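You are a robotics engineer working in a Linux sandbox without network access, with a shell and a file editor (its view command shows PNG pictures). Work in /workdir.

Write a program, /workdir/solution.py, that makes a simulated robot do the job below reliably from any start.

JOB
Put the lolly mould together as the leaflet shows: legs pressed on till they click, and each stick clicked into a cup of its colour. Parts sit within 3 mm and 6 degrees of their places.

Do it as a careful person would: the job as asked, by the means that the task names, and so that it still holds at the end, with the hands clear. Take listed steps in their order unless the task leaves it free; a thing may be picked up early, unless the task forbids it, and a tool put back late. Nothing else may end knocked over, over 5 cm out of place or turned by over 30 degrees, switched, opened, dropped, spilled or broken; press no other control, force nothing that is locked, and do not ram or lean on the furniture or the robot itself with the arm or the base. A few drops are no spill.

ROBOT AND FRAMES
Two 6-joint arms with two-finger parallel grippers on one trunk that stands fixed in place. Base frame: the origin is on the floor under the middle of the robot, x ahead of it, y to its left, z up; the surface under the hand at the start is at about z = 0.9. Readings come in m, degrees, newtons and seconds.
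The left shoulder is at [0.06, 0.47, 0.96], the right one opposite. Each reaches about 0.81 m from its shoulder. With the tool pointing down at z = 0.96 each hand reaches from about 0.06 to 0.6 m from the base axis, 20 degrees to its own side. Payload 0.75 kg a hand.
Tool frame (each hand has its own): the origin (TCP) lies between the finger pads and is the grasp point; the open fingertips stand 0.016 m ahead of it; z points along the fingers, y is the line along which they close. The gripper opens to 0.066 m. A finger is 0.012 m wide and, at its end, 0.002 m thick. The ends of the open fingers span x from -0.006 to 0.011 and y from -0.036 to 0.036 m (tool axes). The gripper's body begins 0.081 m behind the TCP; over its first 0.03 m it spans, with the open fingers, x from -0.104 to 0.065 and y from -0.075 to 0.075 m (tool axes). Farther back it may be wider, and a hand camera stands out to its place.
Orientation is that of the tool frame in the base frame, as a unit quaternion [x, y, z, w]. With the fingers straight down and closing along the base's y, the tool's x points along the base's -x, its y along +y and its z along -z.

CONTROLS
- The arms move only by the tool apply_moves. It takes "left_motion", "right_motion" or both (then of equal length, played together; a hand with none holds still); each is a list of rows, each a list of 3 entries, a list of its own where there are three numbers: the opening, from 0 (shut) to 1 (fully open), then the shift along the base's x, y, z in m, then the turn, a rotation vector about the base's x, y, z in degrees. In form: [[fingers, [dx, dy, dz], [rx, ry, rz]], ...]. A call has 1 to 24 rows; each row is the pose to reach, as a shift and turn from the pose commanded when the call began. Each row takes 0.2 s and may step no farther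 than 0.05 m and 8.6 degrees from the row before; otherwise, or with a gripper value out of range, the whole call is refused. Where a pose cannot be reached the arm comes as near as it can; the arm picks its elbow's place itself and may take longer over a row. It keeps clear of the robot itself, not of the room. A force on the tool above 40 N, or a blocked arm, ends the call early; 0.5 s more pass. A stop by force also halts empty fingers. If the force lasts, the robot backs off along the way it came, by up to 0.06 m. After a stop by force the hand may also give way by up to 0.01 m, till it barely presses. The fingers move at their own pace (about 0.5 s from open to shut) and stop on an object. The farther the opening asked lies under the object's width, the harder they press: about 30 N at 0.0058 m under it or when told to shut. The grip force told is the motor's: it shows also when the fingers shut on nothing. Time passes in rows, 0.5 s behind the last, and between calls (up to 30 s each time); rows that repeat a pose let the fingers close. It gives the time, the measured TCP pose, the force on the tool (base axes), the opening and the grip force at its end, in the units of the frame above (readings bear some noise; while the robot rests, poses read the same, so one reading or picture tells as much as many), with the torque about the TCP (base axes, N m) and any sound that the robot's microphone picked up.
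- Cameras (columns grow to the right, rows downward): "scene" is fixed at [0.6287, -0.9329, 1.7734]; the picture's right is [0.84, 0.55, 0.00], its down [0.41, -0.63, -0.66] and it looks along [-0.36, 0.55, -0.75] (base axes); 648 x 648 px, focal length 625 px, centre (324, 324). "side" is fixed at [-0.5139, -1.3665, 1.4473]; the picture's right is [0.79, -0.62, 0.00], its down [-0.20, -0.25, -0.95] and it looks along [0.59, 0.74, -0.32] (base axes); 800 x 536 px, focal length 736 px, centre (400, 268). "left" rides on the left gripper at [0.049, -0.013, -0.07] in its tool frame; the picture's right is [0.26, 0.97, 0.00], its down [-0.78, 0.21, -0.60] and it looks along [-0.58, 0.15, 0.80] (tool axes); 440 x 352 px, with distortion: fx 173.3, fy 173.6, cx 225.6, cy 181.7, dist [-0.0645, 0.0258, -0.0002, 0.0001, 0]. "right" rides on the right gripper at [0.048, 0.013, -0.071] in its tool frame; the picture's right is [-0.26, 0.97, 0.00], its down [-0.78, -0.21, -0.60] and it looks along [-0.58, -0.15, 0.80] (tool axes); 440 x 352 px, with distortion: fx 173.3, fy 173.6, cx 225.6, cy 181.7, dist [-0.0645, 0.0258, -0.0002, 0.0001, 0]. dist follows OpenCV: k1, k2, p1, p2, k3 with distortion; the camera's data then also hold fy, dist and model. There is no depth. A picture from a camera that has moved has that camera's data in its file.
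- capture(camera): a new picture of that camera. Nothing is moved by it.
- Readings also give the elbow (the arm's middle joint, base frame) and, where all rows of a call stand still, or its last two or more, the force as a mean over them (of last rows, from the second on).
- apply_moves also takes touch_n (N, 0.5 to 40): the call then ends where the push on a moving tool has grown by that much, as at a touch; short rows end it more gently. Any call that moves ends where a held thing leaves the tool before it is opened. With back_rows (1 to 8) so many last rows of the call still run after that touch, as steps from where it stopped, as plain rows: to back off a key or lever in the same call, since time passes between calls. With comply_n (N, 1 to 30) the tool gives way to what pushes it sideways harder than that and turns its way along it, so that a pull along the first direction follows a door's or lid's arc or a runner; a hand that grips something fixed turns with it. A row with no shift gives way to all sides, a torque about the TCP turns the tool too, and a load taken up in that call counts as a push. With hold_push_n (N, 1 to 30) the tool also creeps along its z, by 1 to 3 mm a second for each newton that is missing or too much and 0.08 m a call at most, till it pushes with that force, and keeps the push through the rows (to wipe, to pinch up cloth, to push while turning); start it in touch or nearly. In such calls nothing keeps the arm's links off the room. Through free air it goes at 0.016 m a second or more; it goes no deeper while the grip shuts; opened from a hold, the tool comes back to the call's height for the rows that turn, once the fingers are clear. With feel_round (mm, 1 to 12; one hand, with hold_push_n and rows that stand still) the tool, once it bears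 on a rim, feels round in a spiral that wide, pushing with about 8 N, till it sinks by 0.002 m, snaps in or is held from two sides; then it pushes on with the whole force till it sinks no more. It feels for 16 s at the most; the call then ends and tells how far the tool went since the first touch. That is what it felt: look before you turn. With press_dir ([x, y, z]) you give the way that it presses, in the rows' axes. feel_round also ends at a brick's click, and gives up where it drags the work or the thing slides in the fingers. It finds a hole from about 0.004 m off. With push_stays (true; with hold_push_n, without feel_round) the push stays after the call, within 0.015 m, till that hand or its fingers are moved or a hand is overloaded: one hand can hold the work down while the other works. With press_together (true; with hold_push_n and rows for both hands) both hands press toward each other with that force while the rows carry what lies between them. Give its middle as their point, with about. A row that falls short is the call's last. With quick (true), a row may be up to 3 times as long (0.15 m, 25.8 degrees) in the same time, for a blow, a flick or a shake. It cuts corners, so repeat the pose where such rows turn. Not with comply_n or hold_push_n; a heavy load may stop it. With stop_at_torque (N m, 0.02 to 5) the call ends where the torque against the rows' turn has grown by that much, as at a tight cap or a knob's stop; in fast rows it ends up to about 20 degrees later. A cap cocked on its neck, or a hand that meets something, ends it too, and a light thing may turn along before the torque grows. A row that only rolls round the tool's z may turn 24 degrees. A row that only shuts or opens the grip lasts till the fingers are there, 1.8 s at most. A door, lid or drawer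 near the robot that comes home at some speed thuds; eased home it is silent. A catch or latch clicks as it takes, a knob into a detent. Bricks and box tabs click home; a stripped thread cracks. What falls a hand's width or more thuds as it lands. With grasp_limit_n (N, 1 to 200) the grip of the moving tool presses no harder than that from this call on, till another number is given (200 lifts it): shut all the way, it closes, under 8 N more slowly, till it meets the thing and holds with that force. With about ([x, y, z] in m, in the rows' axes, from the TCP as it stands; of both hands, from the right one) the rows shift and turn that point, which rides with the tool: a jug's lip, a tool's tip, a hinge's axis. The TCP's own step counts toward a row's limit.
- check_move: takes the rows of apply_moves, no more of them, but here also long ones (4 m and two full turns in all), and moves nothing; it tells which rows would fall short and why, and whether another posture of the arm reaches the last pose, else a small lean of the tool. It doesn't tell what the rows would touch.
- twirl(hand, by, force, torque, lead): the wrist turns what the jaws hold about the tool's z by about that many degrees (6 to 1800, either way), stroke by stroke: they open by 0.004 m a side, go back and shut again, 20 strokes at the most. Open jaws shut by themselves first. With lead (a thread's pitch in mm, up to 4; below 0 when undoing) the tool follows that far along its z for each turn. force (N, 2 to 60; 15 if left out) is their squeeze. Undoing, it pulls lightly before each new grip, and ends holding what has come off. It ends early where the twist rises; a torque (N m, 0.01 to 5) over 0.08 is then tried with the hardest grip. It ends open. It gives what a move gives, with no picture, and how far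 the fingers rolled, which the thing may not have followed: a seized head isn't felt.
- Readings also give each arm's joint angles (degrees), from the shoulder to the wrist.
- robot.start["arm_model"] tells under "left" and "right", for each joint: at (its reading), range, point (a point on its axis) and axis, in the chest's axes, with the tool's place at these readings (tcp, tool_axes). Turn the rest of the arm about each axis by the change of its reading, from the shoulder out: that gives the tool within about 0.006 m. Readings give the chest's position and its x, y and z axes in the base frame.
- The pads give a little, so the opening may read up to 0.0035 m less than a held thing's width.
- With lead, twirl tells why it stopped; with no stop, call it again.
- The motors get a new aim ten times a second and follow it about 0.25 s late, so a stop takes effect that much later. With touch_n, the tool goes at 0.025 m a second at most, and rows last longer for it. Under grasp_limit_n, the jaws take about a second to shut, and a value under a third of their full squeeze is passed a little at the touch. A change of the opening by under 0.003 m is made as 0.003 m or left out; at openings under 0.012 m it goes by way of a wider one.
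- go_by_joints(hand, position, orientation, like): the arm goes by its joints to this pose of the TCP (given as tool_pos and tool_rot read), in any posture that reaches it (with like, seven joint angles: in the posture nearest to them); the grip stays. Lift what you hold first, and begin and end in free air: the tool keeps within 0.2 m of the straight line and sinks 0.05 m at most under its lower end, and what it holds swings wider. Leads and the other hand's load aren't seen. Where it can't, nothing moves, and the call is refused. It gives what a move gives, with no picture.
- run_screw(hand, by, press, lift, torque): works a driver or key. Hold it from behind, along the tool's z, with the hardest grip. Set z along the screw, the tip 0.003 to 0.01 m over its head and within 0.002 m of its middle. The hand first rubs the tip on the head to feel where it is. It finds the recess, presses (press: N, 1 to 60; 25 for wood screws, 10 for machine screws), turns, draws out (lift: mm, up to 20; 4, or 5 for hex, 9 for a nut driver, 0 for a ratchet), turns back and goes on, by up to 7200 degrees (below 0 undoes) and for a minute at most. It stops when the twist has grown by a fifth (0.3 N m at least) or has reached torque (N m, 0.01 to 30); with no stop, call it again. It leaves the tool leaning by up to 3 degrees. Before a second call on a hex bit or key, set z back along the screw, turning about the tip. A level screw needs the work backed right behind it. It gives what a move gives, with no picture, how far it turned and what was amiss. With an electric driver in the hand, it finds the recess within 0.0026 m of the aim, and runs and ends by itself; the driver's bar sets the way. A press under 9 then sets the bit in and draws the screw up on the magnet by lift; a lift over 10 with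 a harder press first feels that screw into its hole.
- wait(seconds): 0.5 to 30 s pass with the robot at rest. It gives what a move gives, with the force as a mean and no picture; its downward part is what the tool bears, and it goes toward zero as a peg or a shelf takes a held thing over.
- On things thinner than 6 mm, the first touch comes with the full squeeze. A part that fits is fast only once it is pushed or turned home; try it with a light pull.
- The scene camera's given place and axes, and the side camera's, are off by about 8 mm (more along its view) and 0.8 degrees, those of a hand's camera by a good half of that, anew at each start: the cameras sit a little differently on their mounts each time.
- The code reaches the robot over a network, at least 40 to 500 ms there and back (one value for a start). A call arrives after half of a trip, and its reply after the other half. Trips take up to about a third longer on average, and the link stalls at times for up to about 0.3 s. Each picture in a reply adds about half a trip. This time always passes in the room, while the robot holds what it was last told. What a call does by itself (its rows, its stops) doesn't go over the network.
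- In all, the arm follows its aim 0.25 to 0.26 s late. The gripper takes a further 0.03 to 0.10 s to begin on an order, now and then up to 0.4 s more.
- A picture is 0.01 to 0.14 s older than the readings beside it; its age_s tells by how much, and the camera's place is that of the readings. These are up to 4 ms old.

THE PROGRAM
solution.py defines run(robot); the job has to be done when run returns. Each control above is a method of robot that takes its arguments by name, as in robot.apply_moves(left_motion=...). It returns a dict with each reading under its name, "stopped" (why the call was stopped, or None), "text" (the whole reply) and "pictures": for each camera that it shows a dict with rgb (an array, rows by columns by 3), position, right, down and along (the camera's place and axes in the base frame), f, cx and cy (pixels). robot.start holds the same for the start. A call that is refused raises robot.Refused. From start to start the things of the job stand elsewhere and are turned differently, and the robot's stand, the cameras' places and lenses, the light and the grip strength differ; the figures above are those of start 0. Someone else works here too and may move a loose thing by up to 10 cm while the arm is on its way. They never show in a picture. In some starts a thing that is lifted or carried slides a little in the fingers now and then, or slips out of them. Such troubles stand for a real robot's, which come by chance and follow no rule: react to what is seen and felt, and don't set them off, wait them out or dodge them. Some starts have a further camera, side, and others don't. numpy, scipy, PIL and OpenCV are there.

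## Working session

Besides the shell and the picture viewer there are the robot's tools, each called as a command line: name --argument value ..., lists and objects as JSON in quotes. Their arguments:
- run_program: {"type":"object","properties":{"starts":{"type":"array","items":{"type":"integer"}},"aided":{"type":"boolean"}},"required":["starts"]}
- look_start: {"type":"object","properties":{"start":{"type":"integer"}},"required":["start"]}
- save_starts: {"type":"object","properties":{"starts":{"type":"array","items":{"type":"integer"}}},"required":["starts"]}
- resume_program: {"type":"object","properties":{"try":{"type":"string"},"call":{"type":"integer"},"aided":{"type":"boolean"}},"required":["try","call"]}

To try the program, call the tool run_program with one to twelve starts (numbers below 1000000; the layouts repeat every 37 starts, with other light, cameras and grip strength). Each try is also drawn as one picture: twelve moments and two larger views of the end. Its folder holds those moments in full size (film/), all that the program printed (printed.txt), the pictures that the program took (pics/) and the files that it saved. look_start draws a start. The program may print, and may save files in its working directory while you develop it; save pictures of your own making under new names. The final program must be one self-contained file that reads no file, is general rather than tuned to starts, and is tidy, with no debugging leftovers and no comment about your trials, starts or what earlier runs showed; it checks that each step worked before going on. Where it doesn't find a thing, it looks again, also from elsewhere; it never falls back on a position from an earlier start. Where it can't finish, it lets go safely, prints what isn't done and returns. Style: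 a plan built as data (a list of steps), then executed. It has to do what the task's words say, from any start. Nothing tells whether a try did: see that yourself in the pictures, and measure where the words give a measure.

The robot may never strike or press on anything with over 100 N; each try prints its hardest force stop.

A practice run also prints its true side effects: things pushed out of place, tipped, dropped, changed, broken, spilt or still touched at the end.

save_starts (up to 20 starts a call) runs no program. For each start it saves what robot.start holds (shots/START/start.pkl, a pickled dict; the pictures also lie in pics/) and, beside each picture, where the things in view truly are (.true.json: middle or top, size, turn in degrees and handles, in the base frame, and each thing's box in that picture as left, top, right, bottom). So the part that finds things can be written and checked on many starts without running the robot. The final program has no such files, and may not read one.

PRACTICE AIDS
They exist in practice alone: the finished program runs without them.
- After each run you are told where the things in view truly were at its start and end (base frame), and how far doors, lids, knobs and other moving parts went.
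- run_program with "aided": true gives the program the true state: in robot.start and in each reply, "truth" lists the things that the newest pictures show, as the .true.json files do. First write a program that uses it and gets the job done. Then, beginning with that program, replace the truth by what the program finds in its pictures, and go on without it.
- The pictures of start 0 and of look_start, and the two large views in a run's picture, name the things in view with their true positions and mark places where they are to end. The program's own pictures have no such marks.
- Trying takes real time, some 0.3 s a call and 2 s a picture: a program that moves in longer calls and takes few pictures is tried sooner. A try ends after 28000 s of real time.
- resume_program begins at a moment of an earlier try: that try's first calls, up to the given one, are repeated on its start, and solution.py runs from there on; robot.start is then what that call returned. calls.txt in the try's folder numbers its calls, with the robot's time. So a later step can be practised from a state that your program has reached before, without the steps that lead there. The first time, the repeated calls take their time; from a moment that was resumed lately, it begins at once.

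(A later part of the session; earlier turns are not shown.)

```bash
cd /workdir/dev; cat src/a_*.py src/b_*.py src/c_*.py src/d_*.py
```

```text
"""Puts the lolly mould together: two legs, the holder bar, six cups, six sticks.

Everything is located by fitting the parts' outlines to the hand cameras' pictures. One filter
holds the parts' poses together with the errors of the arms and cameras. Parts that the right hand
cannot reach are brought to it by the left hand.
"""
from contextlib import suppress
from functools import lru_cache
from itertools import product

import cv2
import numpy as np
from scipy.spatial import ConvexHull
from scipy.spatial.transform import Rotation

MM = 1e-3
DEG = np.pi / 180
TABLE = 0.9
UP = np.array([0.0, 0.0, 1.0])
HANDS = ("left", "right")


class Failed(Exception):
    """A step did not work out; the text says why."""


# ---------------------------------------------------------------- poses (4 x 4 matrices)

def pose(R=np.eye(3), t=(0, 0, 0)):
    T = np.eye(4)
    T[:3, :3] = R
    T[:3, 3] = t
    return T


def rot(vector):
    return cv2.Rodrigues(np.asarray(vector, float).reshape(3, 1))[0]


def turns(axis, angles):
    """Rotations about one axis by an array of angles."""
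    K, angles = np.cross(np.eye(3), axis), np.asarray(angles)[..., None, None]
    return np.eye(3) + np.sin(angles) * K + (1 - np.cos(angles)) * K @ K


def rotvec(R):
    return Rotation.from_matrix(R[:3, :3]).as_rotvec()


def at(x=0.0, y=0.0, z=0.0, yaw=0.0):
    return pose(rot([0, 0, yaw]), (x, y, z))


def shifted(T, shift):
    return pose(T[:3, :3], T[:3, 3] + shift)


def inverse(T):
    return pose(T[:3, :3].T, -T[:3, :3].T @ T[:3, 3])


def carry(T, points):
    return np.asarray(points) @ T[:3, :3].T + T[:3, 3]


def nudge(T, d):
    """T turned by d[:3] and shifted by d[3:], both in its own axes."""
    return T @ pose(rot(d[:3]), d[3:])


def unit(v):
    return v / np.maximum(np.linalg.norm(v, axis=-1, keepdims=True), 1e-12)


def adjoint(T):
    """Maps a small motion in T's own axes to one about the base frame's origin."""
    R = T[:3, :3]
    return np.block([[R, np.zeros((3, 3))], [np.cross(T[:3, 3], R.T).T, R]])


def turn_onto(a, b):
    """The shortest rotation that takes direction a to direction b."""
    axis = np.cross(a, b)
    return rot(unit(axis) * np.arctan2(np.linalg.norm(axis), a @ b))


def angle_between(a, b):
    return np.arctan2(np.linalg.norm(np.cross(a, b)), a @ b)


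def yaw_of(T):
    return np.arctan2(T[1, 0], T[0, 0])


def blend(A, B, s):
    """The pose that lies the share s of the way from A to B."""
    turn = rotvec(B[:3, :3] @ A[:3, :3].T)
    return pose(rot(turn * s) @ A[:3, :3], A[:3, 3] + s * (B[:3, 3] - A[:3, 3]))


# ---------------------------------------------------------------- shapes
# outline(eye, step) gives the edge points seen from eye, with tangents and outward directions;
# hides(eye, points, grow) tells which lines of sight pass through the shape;
# distance(points) is the distance from its surface; points lie on it. All in the owner's frame.

def dotted(a, b, spacing):
    return np.linspace(a, b, 2 + int(np.linalg.norm(b - a) / spacing))


class Lathe:
    """A solid of revolution; the profile (r, z in mm) runs from the bottom's middle to the top's."""

    def __init__(self, profile, centre=(0, 0), look=None):
        self.profile = np.array(profile, float) * MM
        self.centre = np.array([centre[0], centre[1], 0.0]) * MM
        self.look = look
        self.runs = np.diff(self.profile, axis=0)
        self.normals = unit(np.stack([self.runs[:, 1], -self.runs[:, 0]], 1))
        rings = np.vstack([dotted(a, b, 12 * MM) for a, b in zip(self.profile[1:-2], self.profile[2:-1])])
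        self.points = self.centre + np.array([(r * np.cos(a), r * np.sin(a), z) for r, z in np.unique(rings, axis=0)
                                              for a in np.linspace(0, 2 * np.pi, 4 + int(r / (1.5 * MM)), endpoint=False)])

    def outline(self, eye, step):
        eye = eye - self.centre
        reach, heading = np.hypot(eye[0], eye[1]) + 1e-9, np.arctan2(eye[1], eye[0])
        rows = []
        for i, ((r, z), run, (nr, nz)) in enumerate(zip(self.profile, self.runs, self.normals)):
            length = np.hypot(*run)
            cosine = (r * nr - nz * (eye[2] - z)) / (nr * reach) if abs(nr) > 1e-6 else 2.0
            if abs(cosine) < 1 and length > 0.7 * step:
                count = max(1, int(length / step))
                s = (np.arange(count) + 0.5) / count
                for side in (-1, 1):
                    a = heading + side * np.arccos(cosine)
                    out = np.array([np.cos(a), np.sin(a), 0.0])
                    P = np.outer(r + s * run[0], out) + np.outer(z + s * run[1], UP)
                    rows.append(np.hstack([P, np.tile(np.r_[unit(run[0] * out + run[1] * UP), nr * out + nz * UP], (count, 1))]))
            before = self.normals[i - 1]
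            if i and before[0] * nz - before[1] * nr > 1e-6:
                a = np.linspace(0, 2 * np.pi, max(10, int(2 * np.pi * r / step)), endpoint=False)
                out = np.stack([np.cos(a + heading), np.sin(a + heading), 0 * a], 1)
                facing = [n[0] * (reach * np.cos(a) - r) + n[1] * (eye[2] - z) > 0 for n in (before, (nr, nz))]
                ring = np.hstack([r * out + z * UP, np.cross(UP, out), (before[0] + nr) * out + (before[1] + nz) * UP])
                rows.append(ring[facing[0] != facing[1]])
        rows = np.vstack(rows) if rows else np.zeros((0, 9))
        rows[:, :3] += self.centre
        return rows

    def hides(self, eye, points, grow):
        eye = eye - self.centre
        ray = points - self.centre - eye
        rise = np.where(np.abs(ray[:, 2]) < 1e-9, 1e-9, ray[:, 2])
        tall = self.runs[:, 1] + 2 * min(grow, 0) > 0
        r, z, dr, dz = np.hstack([self.profile[:-1], self.runs])[tall].T[:, :, None]
        low, high = (z - grow - eye[2]) / rise, (z + dz + grow - eye[2]) / rise
        first = np.maximum(np.minimum(low, high), 0)
        last = np.minimum(np.maximum(low, high), 1 - 3 * max(grow, 0) / np.linalg.norm(ray, axis=1))
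        r0, r1 = r + grow + dr / dz * (eye[2] - z), dr / dz * rise
        a = ray[:, 0] ** 2 + ray[:, 1] ** 2 - r1 ** 2
        b = ray[:, :2] @ eye[:2] - r0 * r1
        t = np.stack([first, last, np.minimum(np.maximum(-b / np.maximum(a, 1e-12), first), last)])
        return ((first < last) & ((a * t * t + 2 * b * t + eye[:2] @ eye[:2] - r0 * r0).min(0) < 0)).any(0)

    def distance(self, points):
        local = points - self.centre
        rz = np.stack([np.hypot(local[..., 0], local[..., 1]), local[..., 2]], -1)[..., None, :] - self.profile[:-1]
        s = np.clip((rz * self.runs).sum(-1) / (self.runs ** 2).sum(-1), 0, 1)
        gap = np.linalg.norm(rz - s[..., None] * self.runs, axis=-1).min(-1)
        radius = np.interp(local[..., 2], self.profile[:, 1] + np.arange(len(self.profile)) * 1e-9, self.profile[:, 0])
        return np.where(rz[..., 0, 0] < radius, -gap, gap)


class Block:
    """The convex hull of some corners (mm). It hides things and is in the way, but has no outline."""
    look = None

    def __init__(self, corners, spacing=15):
        corners = np.array(corners, float) * MM
        hull = ConvexHull(corners)
        self.planes = np.unique(hull.equations.round(6), axis=0)
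        edges = [np.intersect1d(hull.simplices[i], hull.simplices[j]) for i, near in enumerate(hull.neighbors) for j in near
                 if i < j and hull.equations[i, :3] @ hull.equations[j, :3] < 0.99]
        self.points = np.unique(np.vstack([dotted(*corners[edge], spacing * MM) for edge in edges]), axis=0)

    def hides(self, eye, points, grow):
        start = self.planes[:, :3] @ eye + self.planes[:, 3] - grow
        if start.max() < 15 * MM:       # the camera's own housing
            return np.zeros(len(points), bool)
        rate = (points - eye) @ self.planes[:, :3].T
        t = -start / np.where(np.abs(rate) < 1e-12, 1e-12, rate)
        enter = np.where(rate < 0, t, 0).max(1)
        leave = np.where(rate < 0, 1, t).min(1)
        return enter < np.minimum(leave, 1 - 3 * max(grow, 0) / np.linalg.norm(points - eye, axis=1))

    def distance(self, points):
        return (points @ self.planes[:, :3].T + self.planes[:, 3]).max(-1)


class Edge:
    """A line (corners in mm) round a level face, which lies to its left.

    seen: "always"; "far" where the wall below it faces away; "near" where that wall faces the eye.
    """
    points = np.zeros((0, 3))

    def __init__(self, corners, look, seen="always", closed=True):
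        corners = np.array(corners, float) * MM
        self.corners = np.vstack([corners, corners[:1]]) if closed else corners
        self.look, self.seen = look, seen
        self.runs = np.diff(self.corners, axis=0)
        self.marks = np.r_[0, np.cumsum(np.linalg.norm(self.runs, axis=1))]

    def outline(self, eye, step):
        count = max(8, int(self.marks[-1] / step))
        s = (np.arange(count) + 0.5) / count * self.marks[-1]
        i = np.searchsorted(self.marks, s) - 1
        along = unit(self.runs[i])
        P = self.corners[i] + along * (s - self.marks[i])[:, None]
        out = np.cross(along, UP)
        near = ((eye - P) * out).sum(1) > 0
        keep = {"always": near | True, "far": ~near, "near": near}[self.seen]
        return np.hstack([P, along, out])[keep]


def box(xs, ys, zs):
    return Block([(x, y, z) for x in xs for y in ys for z in zs])


def rectangle(xs, ys, z):
    return [(xs[0], ys[0], z), (xs[1], ys[0], z), (xs[1], ys[1], z), (xs[0], ys[1], z)]


def rounded(half_x, half_y, radius, z):
    return [(sx * (half_x - radius) + radius * np.cos(a), sy * (half_y - radius) + radius * np.sin(a), z)
            for k, (sx, sy) in enumerate([(1, 1), (-1, 1), (-1, -1), (1, -1)])
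            for a in np.linspace(k, k + 1, 7) * np.pi / 2]


def hole(x, y, z, radius):
    return [(x + radius * np.cos(a), y - radius * np.sin(a), z) for a in np.linspace(0, 2 * np.pi, 36, endpoint=False)]


# ---------------------------------------------------------------- the things (mm)
# Round parts have their origin at the middle of their lower end, the long ones at the middle of
# their underside with x along them. The kit's origin lies under the bar's bed, y away from the robot.

COLOURS = ("pink", "yellow", "teal")
CUP_HOLES = (-110, -66, -22, 22, 66, 110)
PEGS = (-146, 146)
KIT_SLOTS = (-150, -90, -30, 30, 90, 150)
KIT_ROWS = {"stick": 61, "cup": 121}
KIT_LEGS = ((-190.5, -3), (190.5, -3))
KIT_TOP, KIT_PLATE, KIT_SOCKET, KIT_BED = 21, 6, 4, 14
STAND_FLOOR, PEG_TOP, SHOULDER, BAR_TOP, COLLAR, CUP_TOP, PLUG, DISC = 3, 17, 82.5, 10, 63, 78, 46.3, 52.4

PROFILES = {
    "cup": [(0, 0), (7, 0), (10.1, 3.6), (14.7, 59.8), (17.8, 64.6), (18, CUP_TOP), (0, CUP_TOP)],
    "stick": [(0, 0), (2.8, 0), (3.3, 1.5), (3.4, PLUG), (13.1, PLUG), (14.1, PLUG + 2), (14.1, DISC), (19.4, DISC), (19.4, 55.2),
              (7.1, 55.2), (7.5, 91.8), (5.3, 95), (0, 95)],
    "leg": [(0, 0), (12, 0), (12, 4.8), (9.2, 15.6), (9.1, SHOULDER), (5.1, SHOULDER), (5.1, 95.4), (3.9, 98), (0, 98)],
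}


def part_shapes(kind, colour=None):
    if kind != "bar":
        return [Lathe(PROFILES[kind], look=colour or "any")]
    return ([box((-161, 161), (-24, 24), (0, BAR_TOP)), Edge(rectangle((-161, 161), (-24, 24), BAR_TOP), "bright")]
            + [Edge(hole(x, 0, BAR_TOP, 16.5), "bright") for x in CUP_HOLES]
            + [Edge(hole(x, 0, BAR_TOP, 5.6), "bright") for x in PEGS])


def stand_shapes():
    rim = [box((-155, 155), (y, y + 2), (0, 12.5)) for y in (-42, 40)] + [box((x, x + 2), (-32, 32), (0, 12.5)) for x in (-164.5, 162.5)]
    pegs = [Lathe([(0, STAND_FLOOR), (4.7, STAND_FLOOR), (4.7, 14.6), (3.6, 15.8), (0, PEG_TOP)], (x, 0), "any") for x in PEGS]
    return rim + pegs + [box((-158, 158), (-36, 36), (0, STAND_FLOOR)), Edge(rounded(165, 42.5, 14, 12.9), "white")]


def kit_shapes():
    block, plate = rectangle((-210, 210), (31, 153), KIT_TOP), rectangle((-210, 210), (-31, 31), KIT_PLATE)
    return ([box((-210, 210), (31, 153), (0, KIT_TOP)), box((-210, 210), (-31, 31), (0, KIT_PLATE)),
             Edge(block[1:] + block[:1], "grey", "far", False), Edge(plate[3:] + plate[:3], "grey", "far", False),
             Edge(block[:2], "bright", "near", False)]
            + [box((x - 4, x + 4), (-28, 28), (KIT_PLATE, KIT_BED)) for x in (-80, 80)]
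            + [Edge(hole(x, KIT_ROWS[kind], KIT_TOP, r), "bright") for x in KIT_SLOTS for kind, r in (("cup", 13), ("stick", 3.5))])


def leaflet_shapes():
    """The board with the leaflet, which leans back to the right of the kit; in the kit's frame."""
    return [Block([(x, y, z) for x in (630, 1070) for y, z in ((-15, 0), (200, 0), (125, 270), (160, 270))], 25)]


class Lines:
    """Straight pieces of outline (start, end, outward direction), as on the fingers."""
    look, points = "dark", Edge.points

    def __init__(self, pieces):
        self.pieces = np.array(pieces, float) * MM

    def outline(self, eye, step):
        rows = []
        for start, end, out in self.pieces:
            count = max(3, int(np.linalg.norm(end - start) / step))
            s = (np.arange(count) + 0.5) / count
            rows.append(np.hstack([start + np.outer(s, end - start), np.tile(np.r_[unit(end - start), out], (count, 1))]))
        return np.vstack(rows)


# One finger, its y counted from the face that grips.
FINGER = dict(tip=(9, 0.07, 15.5), toe=(-0.9, -0.18, 14.9), tip_back=(9, 0.44, 15.5), knee=(20, 4, -39),
              knee_back=(19.8, 22.7, -37.2), heel=(-24.7, 6.16, -52.9))


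def hand_shapes(gap):
    shapes = [box((-25, 25), (-79, 79), (-110, -78)), box((20, 69), (-33, 33), (-112, -66)),
              box((-108, -20), (-27, 27), (-142, -81)), box((-38, 38), (-41, 41), (-235, -108))]
    for side in (-1, 1):
        def placed(points):
            return [(x, side * (y + gap / MM / 2), z) for x, y, z in points]
        tip, toe, tip_back, knee, knee_back, heel = FINGER.values()
        shapes += [Block(placed([tip, toe, tip_back, (-1, 1.5, 15), knee, knee_back, heel, (-25, 24, -52)]), 6),
                   Block(placed([(x, y, z) for x, z in ((21, -38), (27, -44), (27, -54), (20, -81), (-27, -81), (-27, -52))
                                 for y in (4, 25)])),
                   Lines([placed([tip_back, knee_back]) + [(1, side, 1)], placed([tip, toe]) + [(0, -side, 1)],
                          placed([toe, heel]) + [(-1, -side, 0)]])]
    return shapes


# ---------------------------------------------------------------- pictures

# How an edge looks: weights of red, green and blue for a value that falls from inside to outside.
LOOKS = {"bright": (0.33, 0.33, 0.33), "dark": (-0.33, -0.33, -0.33), "white": (-0.35, 0.15, 1.0), "grey": (-1.0, 0.0, 1.0)}


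def ramp(value, low, high):
    return np.clip((value - low) / (high - low), 0, 1)


class View:
    """One picture with its lens."""

    def __init__(self, picture):
        self.image = cv2.GaussianBlur(np.asarray(picture["rgb"], np.float32), (0, 0), 0.7)
        self.size = np.array(self.image.shape[1::-1])
        self.focal = np.array([picture["f"], picture.get("fy", picture["f"])])
        self.centre = np.array([picture["cx"], picture["cy"]])
        self.distortion = np.array(picture.get("dist", np.zeros(5)), float)
        hue, saturation, value = cv2.split(cv2.cvtColor(self.image / 255, cv2.COLOR_RGB2HSV))

        def near(middle, half):
            return ramp(np.abs((hue - middle + 180) % 360 - 180), half + 6, half - 6) * ramp(value, 0.10, 0.18)
        self.shares = {"pink": near(340, 26) * ramp(saturation, 0.18, 0.34),
                       "yellow": near(46, 15) * ramp(saturation, 0.52, 0.68),
                       "teal": near(170, 35) * ramp(saturation, 0.18, 0.36)}
        self.coolness = np.log((self.image[..., 2] + 8) / (self.image[..., 0] + 8))
        self.fields, self.fits = {}, {}

    def project(self, points):
        """Pixels of points given in the camera's axes."""
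        xy = points[..., :2] / np.maximum(points[..., 2:], 1e-4)
        r2 = np.minimum((xy ** 2).sum(-1, keepdims=True), 5.0)
        k1, k2, p1, p2, k3 = self.distortion
        x, y = xy[..., :1], xy[..., 1:]
        skew = np.concatenate([2 * p1 * x * y + p2 * (r2 + 2 * x * x), p1 * (r2 + 2 * y * y) + 2 * p2 * x * y], -1)
        return (xy * (1 + r2 * (k1 + r2 * (k2 + r2 * k3))) + skew) * self.focal + self.centre

    def rays(self, pixels):
        """Lines of sight of pixels, in the camera's axes."""
        rays = np.concatenate([(pixels - self.centre) / self.focal, np.ones(pixels.shape[:-1] + (1,))], -1)
        for _ in range(12):
            rays[..., :2] += (pixels - self.project(rays)) / self.focal
        return rays

    def contains(self, pixels, margin=3):
        return ((pixels > margin) & (pixels < self.size - 1 - margin)).all(-1)

    @staticmethod
    def read(image, pixels):
        pixels = pixels.astype(np.float32)
        return cv2.remap(image, pixels[..., 0], pixels[..., 1], cv2.INTER_LINEAR, borderMode=cv2.BORDER_REPLICATE)

    def field(self, look, blur):
        """Where edges of this look face (as x + iy), evened out in strength and blurred, for coarse searches."""
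        if (look, blur) not in self.fields:
            if look in COLOURS:
                value = cv2.GaussianBlur(self.shares[look], (0, 0), 0.8) * 100
            elif look == "dark":
                value = -45 * np.log(self.image.mean(2).clip(25, 130))
            elif look == "white":
                value = 100 * self.coolness
            else:
                value = self.image @ np.float32(LOOKS.get(look, LOOKS["bright"]))
            fall = -np.dstack(np.gradient(value)[::-1])
            strength = np.linalg.norm(fall, axis=2, keepdims=True)
            fall = cv2.GaussianBlur((fall * strength / (strength ** 2 + 25)).astype(np.float32), (0, 0), blur) * blur / 1.2
            self.fields[look, blur] = np.pad(fall[1:-1, 1:-1, 0] + 1j * fall[1:-1, 1:-1, 1], 1)
        return self.fields[look, blur]

    def agreement(self, pixels, normals, looks, blur):
        """How well each row of pixels lies on edges that face the normals' way."""
        total = np.zeros(len(pixels))
        column, row = (np.rint(pixels[..., k].clip(0, self.size[k] - 1)).astype(np.int32) for k in (0, 1))
        index = row * int(self.size[0]) + column
        for look in set(looks):
            chosen = looks == look
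            facing = (self.field(look, blur).take(index[:, chosen]) * (normals[chosen] @ [1, -1j]).astype(np.complex64)).real
            total += (np.abs(facing) * 0.6 if look == "any" else facing).sum(1)
        return total / len(looks)

    def shows(self, colour, pixels):
        """The share of some pixels that have a colour."""
        return self.read(self.shares[colour], pixels[None]).mean()

    def find_edges(self, pixels, normals, looks, reach):
        """For each point: the offset of the best edge along its normal, how clear that edge is,
        and whether the point lies amid its own colour, where no edge can be expected."""
        offsets = np.arange(-reach - 2.5, reach + 2.6, 0.5)
        lines = pixels[:, None] + offsets[:, None] * normals[:, None]
        beside = (normals[:, ::-1] * [1, -1])[:, None]
        profile = sum(self.read(self.image, lines + k * beside) for k in (-1, 0, 1)) / 3
        fall = profile[:, 2:-6] - profile[:, 6:-2]
        strength = np.linalg.norm(fall, axis=2) * 0.58
        gate = np.ones_like(strength)
        amid = np.zeros(len(pixels), bool)
        for look in set(looks):
            chosen = looks == look
            if look in LOOKS:
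                strength[chosen] = fall[chosen] @ np.float32(LOOKS[look])
            if look == "dark":
                gate[chosen] = ramp(profile[chosen, :-8].mean(2), 110, 70) * ramp(profile[chosen, 8:].mean(2), 70, 100)
            elif look == "white":
                coolness = self.read(self.coolness, lines[chosen])
                gate[chosen] = ramp(coolness[:, :-8] - coolness[:, 8:], 0.04, 0.14)
            elif look in COLOURS:
                share = self.read(self.shares[look], lines[chosen])
                inside = self.read(self.shares[look], lines[chosen] - normals[chosen, None])
                gate[chosen] = (0.55 + 0.45 * np.maximum(share, inside)[:, :-8]) * (1 - share[:, 8:])
                amid[chosen] = share[:, len(offsets) // 2 - 3:len(offsets) // 2 + 5].min(1) > 0.5
        before, here, after = strength[:, :-2], strength[:, 1:-1], strength[:, 2:]
        clear = np.where((here >= before) & (here > after), gate[:, 1:-1] * ramp(here, 3, 8) * here / (np.abs(here) + 10), 0)
        best = (clear * np.exp(-0.5 * (offsets[5:-5] / reach) ** 2)).argmax(1)
        before, here, after, clear = (a[np.arange(len(best)), best] for a in (before, here, after, clear))
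        fine = 0.25 * (after - before) / np.maximum(2 * here - before - after, 1e-6)
        return offsets[5:-5][best] + fine.clip(-0.25, 0.25), clear, amid
```

```bash
cd /workdir/dev; cat src/e_*.py src/f_*.py src/g_*.py
```

```text
# ---------------------------------------------------------------- the filter

def spread(turn, shift):
    """Six standard deviations, from degrees and mm (one number or three each)."""
    return np.r_[np.broadcast_to(turn, 3) * DEG, np.broadcast_to(shift, 3) * MM]


class Estimate:
    """All unknown errors as one Gaussian."""

    def __init__(self):
        self.mean = np.zeros(0)
        self.cov = np.zeros((0, 0))

    def add(self, count):
        self.mean = np.r_[self.mean, np.zeros(count)]
        self.cov = np.pad(self.cov, (0, count))
        return slice(len(self.mean) - count, len(self.mean))

    def reset(self, block, cov):
        self.mean[block] = 0
        self.cov[block, :] = self.cov[:, block] = 0
        self.cov[block, block] = cov

    def fade(self, block, kept, sigma):
        """Keeps a share of what is known about a block; the rest is drawn anew."""
        self.mean[block] *= kept
        self.cov[block, :] *= kept
        self.cov[:, block] *= kept
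        self.cov[block, block] += (1 - kept ** 2) * np.diag(sigma ** 2)

    def saved(self):
        return self.mean.copy(), self.cov.copy()

    def restore(self, saved):
        self.mean, self.cov = saved[0].copy(), saved[1].copy()


class Body:
    """A rigid thing whose pose is estimated relative to a parent (None: the base frame)."""

    def __init__(self, estimate, kind, shapes=(), colour=None):
        self.estimate, self.kind, self.colour = estimate, kind, colour
        self.block = estimate.add(6)
        self.parent, self.anchor, self.known = None, np.eye(4), False
        self.reshape(shapes)

    def reshape(self, shapes):
        self.drawn = [shape for shape in shapes if shape.look]
        self.solids = [shape for shape in shapes if len(shape.points)]
        self.points = np.vstack([shape.points for shape in self.solids] or [np.zeros((1, 3))])
        self.middle = (self.points.min(0) + self.points.max(0)) / 2
        self.radius = np.linalg.norm(self.points - self.middle, axis=1).max()

    def __str__(self):
        return f"{self.colour} {self.kind}" if self.colour else self.kind

    def put(self, parent, local, sigma, pivot=None):
        """Sets the pose anew; sigma is given in the parent's axes, with the turns about pivot."""
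        self.parent, self.anchor, self.known = parent, local, True
        self.estimate.reset(self.block, self.covariance(local, sigma, pivot))

    def loosen(self, sigma, pivot=None):
        """Allows for an unknown motion; sigma is given as for put."""
        self.estimate.cov[self.block, self.block] += self.covariance(self.local, sigma, pivot)

    @staticmethod
    def covariance(local, sigma, pivot):
        to_own = adjoint(inverse(local) @ pose(t=local[:3, 3] if pivot is None else pivot))
        return to_own @ np.diag(sigma ** 2) @ to_own.T

    @property
    def local(self):
        return nudge(self.anchor, self.estimate.mean[self.block])

    @property
    def pose(self):
        return self.local if self.parent is None else self.parent.pose @ self.local

    def off(self, place):
        """How far its lower end (the bar: its worse end) lies beside and above a place, and how much it tilts."""
        ends = np.array([[x * MM, 0, 0] for x in (PEGS if self.kind == "bar" else [0])])
        T = self.pose
        gaps = carry(T, ends) - carry(place, ends)
        return np.linalg.norm(gaps[:, :2], axis=1).max(), gaps[:, 2].max(), angle_between(T[:3, 2], place[:3, 2])

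    def jacobian(self):
        """How the body moves with the filter's unknowns."""
        J = np.zeros((6, len(self.estimate.mean))) if self.parent is None else self.parent.jacobian()
        J[:, self.block] += adjoint(self.pose)
        return J


class Outline:
    """The visible edge points of a body in a view, as predicted now."""

    def __init__(self, view, camera, body, others, spacing=3.0):
        camera_pose, body_pose = camera.pose, body.pose
        eye = carry(inverse(body_pose), camera_pose[:3, 3])
        step = max(np.linalg.norm(eye), 0.09) * spacing / view.focal[0]
        found = [(shape.outline(eye, step), shape.look) for shape in body.drawn]
        rows = np.vstack([rows for rows, _ in found])
        looks = np.concatenate([[look] * len(rows) for rows, look in found if len(rows)] or [[]])
        self.to_camera = inverse(camera_pose)
        to_camera = self.to_camera @ body_pose
        seen = carry(to_camera, rows[:, :3])
        keep = (seen[:, 2] > 0.015) & view.contains(view.project(seen))
        self.index = np.flatnonzero(keep)
        for other in [body] * (body.kind != "tool") + [o for o in others if o is not body]:
            to_other = inverse(other.pose) @ body_pose
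            other_eye, points = carry(to_other, eye), carry(to_other, rows[self.index, :3])
            passing = np.linalg.norm(np.cross(unit(points - other_eye), other.middle - other_eye), axis=1) < other.radius + 2 * MM
            if passing.any():
                grow = -0.3 * MM if other is body else HALO.get(other.kind, 0.8) * MM
                hidden = np.any([shape.hides(other_eye, points, grow) for shape in other.solids], 0)
                self.index = self.index[~hidden]
        rows, self.looks = rows[self.index], looks[self.index]
        self.count = len(rows)
        self.points = carry(body_pose, rows[:, :3])
        seen = carry(to_camera, rows[:, :3])
        self.pixels = view.project(seen)
        # Pixels per metre that a point moves along the base frame's axes.
        self.rates = np.stack([view.project(seen + axis * 1e-5) - self.pixels for axis in camera_pose[:3, :3]], -1) / 1e-5
        along = np.einsum("nij,nj->ni", self.rates, rows[:, 3:6] @ body_pose[:3, :3].T)
        across = np.cross(rows[:, 3:6], rows[:, :3] - eye)
        across *= np.sign((across * rows[:, 6:]).sum(1))[:, None]
        normals = unit(along[:, ::-1] * [1, -1])
        outward = np.einsum("nij,nj->ni", self.rates, across @ body_pose[:3, :3].T)
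        self.normals = normals * np.sign((normals * outward).sum(1))[:, None]

    def gains(self):
        """Pixels that each point moves along its normal, for a small motion of the body."""
        g = np.einsum("ni,nij->nj", self.normals, self.rates)
        return np.hstack([np.cross(self.points, g), g])


# Edges are not looked for this close (mm) to something in front of them.
HALO = {"tool": 1.5, "kit": -0.3, "stand": -0.3, "bar": 0.0}


# The share of its outline that has to be found for a body to count as seen.
NEEDED = {"tool": 0.9, "bar": 0.72, "stand": 0.65, "kit": 0.65, "leg": 0.55, "cup": 0.65, "stick": 0.65}
# The number of edge points that it takes to find it anew.
MIN_HITS = {"bar": 90, "stand": 55, "leg": 20, "cup": 16, "stick": 14}


class Fit:
    """What came of laying a body's outline on a picture."""

    def __init__(self, body, count, hits=0, misses=0, surprise=0.0):
        self.count, self.hits, self.surprise = count, hits, surprise
        self.score = hits / max(hits + misses, 1)
        self.merit = hits - 2 * misses - surprise ** 2 / 2
        self.good = hits >= 12 and self.score > NEEDED[body.kind] and surprise < 6

    def __bool__(self):
        return bool(self.good)


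def coarse_motion(view, outline, cov, limit):
    """Searches an outline's likely motions, up to limit pixels, on a grid; gives the one that suits the picture best."""
    some = slice(None, None, max(1, outline.count // 90))
    points, rates = outline.points[some], outline.rates[some]
    moves = np.concatenate([np.cross(points[:, None], rates), rates], -1).reshape(-1, 6)
    values, vectors = np.linalg.eigh(cov)
    root = vectors * np.sqrt(values.clip(0))
    _, sizes, modes = np.linalg.svd(moves @ root / np.sqrt(len(points)), full_matrices=False)
    if sizes[0] < 1.0:
        return np.zeros(6)
    spans = np.minimum(3 * sizes, limit)
    cell = 2.0
    while np.prod(2 * np.floor(spans / cell) + 1) > 60000:
        cell *= 1.15
    axes = [np.arange(-np.floor(span / cell), np.floor(span / cell) + 1) * cell for span in spans]
    grid = np.stack(np.meshgrid(*axes), -1).reshape(-1, 6)
    grid = grid[((grid / np.maximum(spans, 1e-9)) ** 2).sum(1) < 1.2] / np.maximum(sizes, 1e-9)
    motions = grid @ modes @ root.T
    pixels = np.float32(outline.pixels[some]) + (np.float32(motions) @ np.float32(moves.T)).reshape(len(grid), -1, 2)
    look = outline.normals[some], outline.looks[some], 1.2 if cell < 3 else 2.0
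    unlikely = 0.006 * (grid ** 2).sum(1)
    best = np.argsort(unlikely - view.agreement(pixels, *look))[:1500]
    motions = motions[best]
    moved = points + np.cross(motions[:, None, :3], points) + motions[:, None, 3:]
    return motions[(view.agreement(view.project(carry(outline.to_camera, moved)), *look) - unlikely[best]).argmax()]


def fit(view, camera, body, others, limit=30):
    """Lays the body's outline on the picture; where it suits, the estimate takes it in."""
    estimate = body.estimate
    outline = Outline(view, camera, body, others)
    if outline.count < 12:
        return Fit(body, outline.count)
    before = estimate.mean.copy()
    link = body.jacobian() - camera.jacobian()
    reach = estimate.cov @ link.T
    cov = link @ reach
    estimate.mean = before + reach @ np.linalg.pinv(cov, 1e-10) @ coarse_motion(view, outline, cov, limit)
    for search, tolerance in ((4, 2.5), (3, 1.5), (2.5, 1.0), (2, 0.7), (2, 0.7)):
        outline = Outline(view, camera, body, others)
        if outline.count < 10:
            estimate.mean = before
            return Fit(body, outline.count)
        offsets, clear, amid = view.find_edges(outline.pixels, outline.normals, outline.looks, search)
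        # The last column lets all edges lie a little outward or inward, as blur and glare make them.
        gains = np.hstack([outline.gains(), np.ones((outline.count, 1))])
        link = body.jacobian() - camera.jacobian()
        reach = estimate.cov @ link.T
        cov = link @ reach
        moved = link @ (estimate.mean - before)
        left = offsets
        for _ in range(4):
            weights = clear / (1 + (left / tolerance) ** 2) ** 2
            weights = weights / 0.4 ** 2 / np.sqrt(max(1, weights.sum() / 12))
            info = gains.T @ (gains * weights[:, None]) + np.diag([0] * 6 + [1 / 0.3 ** 2])
            pull = gains.T @ (weights * offsets)
            info6 = info[:6, :6] - np.outer(info[:6, 6], info[:6, 6]) / info[6, 6]
            force = np.linalg.solve(np.eye(6) + info6 @ cov, pull[:6] - info[:6, 6] * pull[6] / info[6, 6] + info6 @ moved)
            step = cov @ force - moved
            left = offsets - gains @ np.r_[step, (pull[6] - info[6, :6] @ step) / info[6, 6]]
        estimate.mean = before + reach @ force
    hits = (clear > 0.25) & (np.abs(left) < 1.0)
    hits &= not body.colour or view.shows(body.colour, outline.pixels - 1.5 * outline.normals) > 0.3
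    result = Fit(body, outline.count, int(hits.sum()), int((~hits & ~amid).sum()), float(np.sqrt(max(force @ cov @ force, 0))))
    if result:
        estimate.cov = estimate.cov - reach @ np.linalg.solve(np.eye(6) + info6 @ cov, info6) @ reach.T
        estimate.cov = (estimate.cov + estimate.cov.T) / 2
    else:
        estimate.mean = before
    return result



# ---------------------------------------------------------------- the arm's joints

class Chain:
    """The six joints of one arm: waist, shoulder, elbow and a wrist whose three axes meet."""
    JOINTS = [0, 1, 3, 4, 5, 6]

    def __init__(self, model, chest):
        self.limits = np.array(model["range"])[self.JOINTS] * DEG
        self.points = carry(chest, np.array(model["point"])[self.JOINTS])
        self.axes = unit(np.array(model["axis"])[self.JOINTS] @ chest[:3, :3].T)
        self.tool = chest @ pose(Rotation.from_matrix(np.array(model["tool_axes"]).T).as_matrix(), model["tcp"])
        self.points, self.axes, self.tool = self.placed(-np.array(model["at"])[self.JOINTS] * DEG)
        self.shoulder, elbow, wrist = self.points[[1, 2, 4]]
        self.wrist_in_tool = carry(inverse(self.tool), wrist)
        self.ahead = unit(np.cross(self.axes[1], UP))
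        self.lengths = [np.linalg.norm(link) for link in (elbow - self.shoulder, wrist - elbow)]
        self.slopes = [np.arctan2(link[2], link @ self.ahead) for link in (elbow - self.shoulder, wrist - elbow)]

    def placed(self, angles):
        """The joints' points and axes, and the tool's pose, at these angles."""
        T, points, axes = np.eye(4), [], []
        for point, axis, angle in zip(self.points, self.axes, angles):
            points.append(carry(T, point))
            axes.append(T[:3, :3] @ axis)
            R = rot(axis * angle)
            T = T @ pose(R, point - R @ point)
        return np.array(points), np.array(axes), T @ self.tool

    def twists(self, angles):
        """The tool's motion about the base frame's origin for each joint (columns)."""
        points, axes, _ = self.placed(angles)
        return np.vstack([axes.T, np.cross(points, axes).T])

    def load(self, angles):
        """The torques (N m) that the arm's own weight puts on its joints."""
        points, axes, tool = self.placed(angles)
        weights = [(5.4, points[2], 2), (5.4, points[4], 3), (3.9, carry(tool, [0, 0, -0.12]), 6)]
        return sum(newtons * np.cross(axes, point - points)[:, 2] * (np.arange(6) < borne_by) for newtons, point, borne_by in weights)

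    def solve(self, tools):
        """Joint angles for tool poses, and how far (rad) they stay from limits, a stretched arm and a straight wrist."""
        wrist = tools[..., :3, :3] @ self.wrist_in_tool + tools[..., :3, 3] - self.shoulder
        heading = np.arctan2(np.cross(self.ahead, wrist)[..., 2], wrist @ self.ahead)
        span = np.linalg.norm(wrist, axis=-1)
        upper, fore = self.lengths
        cosine = (span ** 2 - upper ** 2 - fore ** 2) / (2 * upper * fore)
        bend = np.arccos(cosine.clip(-1, 1))
        slope = np.arcsin(wrist[..., 2] / span) + np.arctan2(fore * np.sin(bend), upper + fore * np.cos(bend))
        shoulder, pitch = self.slopes[0] - slope, self.slopes[1] - slope + bend
        undone = turns(self.axes[1], -pitch) @ turns(UP, -heading)
        basis = np.array([self.axes[3], self.axes[4], np.cross(self.axes[3], self.axes[4])])
        M = basis @ undone @ tools[..., :3, :3] @ self.tool[:3, :3].T @ basis.T
        angles = np.stack([heading * self.axes[0, 2], shoulder, pitch - shoulder, np.arctan2(M[..., 1, 0], -M[..., 2, 0]),
                           np.arccos(M[..., 0, 0].clip(-1, 1)), np.arctan2(M[..., 0, 1], M[..., 0, 2])], -1)
        margin = np.minimum(angles - self.limits[:, 0], self.limits[:, 1] - angles).min(-1)
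        stretch = np.where(cosine < 1, bend - 20 * DEG, 1 - cosine - 20 * DEG)
        return angles, np.minimum.reduce([margin, stretch, angles[..., 4] - 10 * DEG])


# ---------------------------------------------------------------- the arms

FULL_GAP = 66 * MM
STIFFNESS = np.array([85.0, 265, 227, 25, 60, 15])      # N m per rad of each joint
PLAY = np.array([0.26, 0.15, 0.12, 0.12, 0.14, 0.26]) * DEG     # how far a joint trails its aim through friction
PLAY_PER_LOAD = np.array([0, 0.12, 0.12, 0, 0, 0]) * DEG        # and how much more for each N m that it bears
PINCH = np.array([3.5, 0, 8]) * MM                      # the point between the fingertips that meets a part's axis


class Tool(Body):
    """A gripper. It lies off its reading by errors of the joints, and by a rest that changes as it moves."""
    ERRORS = np.r_[np.full(6, 1.0 * DEG), np.full(3, 1.0 * DEG), spread(1.2, 3), np.full(3, 3 * MM)]
    REST = spread(0.5, 1.8)

    def __init__(self, estimate, chain, reading):
        super().__init__(estimate, "tool")
        self.chain, self.errors = chain, estimate.add(len(self.ERRORS))
        estimate.reset(self.errors, np.diag(self.ERRORS ** 2))
        self.put(None, reading, self.REST)
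        self.gains = self.gains_at(reading)

    def gains_at(self, reading):
        """Its motion, in its own axes, for each error: joint offsets, sag under weight, its mount, the arm's place."""
        twists = self.chain.twists(self.chain.solve(reading)[0])
        levers = (np.cross(twists[:3].T, carry(reading, [0, 0, -0.12])) + twists[3:].T)[:, 2]
        sag = (twists * levers)[:, [1, 2, 4]] / [0.5, 0.3, 0.08]
        to_own = adjoint(inverse(reading))
        return np.hstack([to_own @ twists, to_own @ sag, np.eye(6), to_own[:, 3:]])

    def moved_to(self, reading):
        step = inverse(self.anchor) @ reading
        way = np.linalg.norm(step[:3, 3]) / 0.25 + np.linalg.norm(rotvec(step)) / (60 * DEG)
        if way > 0.002:
            self.estimate.fade(self.block, np.exp(-way - 0.01), self.REST)
        self.anchor, self.gains = reading, self.gains_at(reading)

    @property
    def local(self):
        return nudge(self.anchor, self.gains @ self.estimate.mean[self.errors] + self.estimate.mean[self.block])

    def jacobian(self):
        J = super().jacobian()
        J[:, self.errors] = J[:, self.block] @ self.gains
        return J

    def reading_for(self, T):
        """What the arm will read when the tool truly is at T."""
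        reading = T
        for _ in range(2):
            error = self.gains_at(reading) @ self.estimate.mean[self.errors] + self.estimate.mean[self.block]
            reading = T @ inverse(nudge(np.eye(4), error))
        return reading


class Arm:
    """One arm with its gripper and camera. Poses are true ones unless they are called readings."""

    def __init__(self, robot, estimate, hand):
        start = robot.start
        self.robot, self.hand, self.side = robot, hand, 1 if hand == "left" else -1
        self.chain = Chain(start["arm_model"][hand], pose(np.array(start["chest axes"]).T, start["chest position"]))
        self.tool = Tool(estimate, self.chain, self.reading_in(start))
        self.camera = Body(estimate, "camera")
        picture = start["pictures"].get(hand) or robot.capture(camera=hand)["pictures"][hand]
        axes = Rotation.from_matrix(np.array([picture["right"], picture["down"], picture["along"]]).T).as_matrix()
        self.camera.put(self.tool, inverse(self.tool.anchor) @ pose(axes, picture["position"]), spread(0.35, 5))
        self.backdrop = np.asarray(picture["rgb"])      # the brightest of its pictures, till the fingers are found in it
        self.lead, self.opening, self.gap, self.clicks = np.zeros(6), FULL_GAP, -1.0, 0
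        self.held, self.hold = None, None
        self.take_in(start)

    def reading_in(self, reply):
        return pose(Rotation.from_quat(reply[self.hand + "_tool_rot"]).as_matrix(), reply[self.hand + "_tool_pos"])

    def take_in(self, reply):
        self.tool.moved_to(self.reading_in(reply))
        self.angles = self.chain.solve(self.tool.anchor)[0]
        self.force = np.array(reply[self.hand + "_wrist_force"])
        if abs(reply[self.hand + "_finger_gap"] - self.gap) > 0.3 * MM:
            self.gap = reply[self.hand + "_finger_gap"]
            self.tool.reshape(hand_shapes(self.gap))

    def capture(self):
        """A new picture. The first ones also tell where the camera sits, by the open fingers in them."""
        picture = self.robot.capture(camera=self.hand)["pictures"][self.hand]
        if self.backdrop is not None and self.gap > FULL_GAP - 1.5 * MM:
            self.backdrop = np.maximum(self.backdrop, picture["rgb"])
            if fit(View(dict(picture, rgb=self.backdrop)), self.camera, self.tool, [], 40):
                self.backdrop = None
        return View(picture)

    def send(self, aims):
        """One call that takes the joints' aims through these angles, raised by what the arm sags."""
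        start, *poses = [self.chain.placed(aim + self.chain.load(aim) / STIFFNESS)[2] for aim in [self.angles + self.lead] + aims]
        rows = [[float(np.clip(self.opening / FULL_GAP, 0, 1)), (T[:3, 3] - start[:3, 3]).tolist(),
                 (rotvec(T[:3, :3] @ start[:3, :3].T) / DEG).tolist()] for T in poses]
        try:
            reply = self.robot.apply_moves(**{self.hand + "_motion": rows})
        except self.robot.Refused as refusal:
            raise Failed(f"a move was refused: {refusal}")
        for arm in self.pair:
            before = arm.angles
            arm.take_in(reply)
            arm.lead = arm.lead + before - arm.angles
        self.clicks += any("heard" in line and ("snap" in line or "click" in line) for line in reply["text"].splitlines())
        self.lead = np.zeros(6) if reply["stopped"] else aims[-1] - self.angles
        if reply["stopped"]:
            raise Failed(f"the {self.hand} arm stopped: {reply['stopped']}")
        if any(arm.held and arm.gap < 1.5 * MM for arm in self.pair):
            raise Failed("a part has slipped out of the fingers")

    def follow(self, path, free=True):
        """Goes through a list of joint angles. Each joint's aim leads it by the play that its friction makes."""
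        for first in range(0, len(path), 23):
            aims, last, lead = [], self.angles, self.lead
            for angles in path[first:first + 23]:
                play = PLAY + PLAY_PER_LOAD * np.abs(self.chain.load(angles))
                wanted = np.clip(0.7 * lead + 20 * (angles - last), -play, play)
                lead = lead + (wanted - lead) / max(1, np.abs(wanted - lead).max() / (1.2 * DEG))
                aims.append(angles + lead)
                last = angles
            self.send(aims + aims[-1:])
            if free:
                self.lead = np.clip(0.4 * lead + 0.6 * self.lead, -play, play)

    def glide(self, *goals, pace=12 * MM, free=True):
        """Goes through poses in straight lines, by steps of pace. Not free: it may meet something."""
        readings = [self.tool.anchor]
        for goal in goals:
            start, end = readings[-1], self.tool.reading_for(goal)
            step = inverse(start) @ end
            count = 1 + int(max(np.linalg.norm(step[:3, 3]) / pace, np.linalg.norm(rotvec(step)) / (4 * DEG)))
            readings += [blend(start, end, (k + 1) / count) for k in range(count)]
        path, margin = self.chain.solve(np.array(readings[1:]))
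        if margin.min() < -15 * DEG:
            raise Failed(f"a pose is out of the {self.hand} arm's reach")
        self.follow(list(path), free)

    def miss(self, goal):
        """How far the fingers and what they hold are from where they should be."""
        step = inverse(self.tool.pose) @ goal
        return np.linalg.norm(step[:3, 3]) + 0.05 * np.linalg.norm(rotvec(step))

    def settle(self, goal, tolerance):
        """Makes up for a miss, unless the hand rests on something."""
        for _ in range(2):
            if self.miss(goal) > tolerance and self.force[2] < 7:
                self.glide(goal)

    def grip(self, opening):
        """Opens or shuts the fingers and waits till they rest."""
        self.opening = opening
        self.send([self.angles + self.lead] * 4)

    def press(self, newtons):
        """Pushes straight down, harder row by row."""
        force = -UP * newtons
        start, end = self.lead, self.chain.twists(self.angles).T @ np.r_[np.cross(self.tool.anchor[:3, 3], force), force] / STIFFNESS
        count = 2 + int(np.abs(end - start).max() / (1.5 * DEG))
        self.send([self.angles + start + (end - start) * min(1, (k + 1) / count) for k in range(count + 1)])
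```

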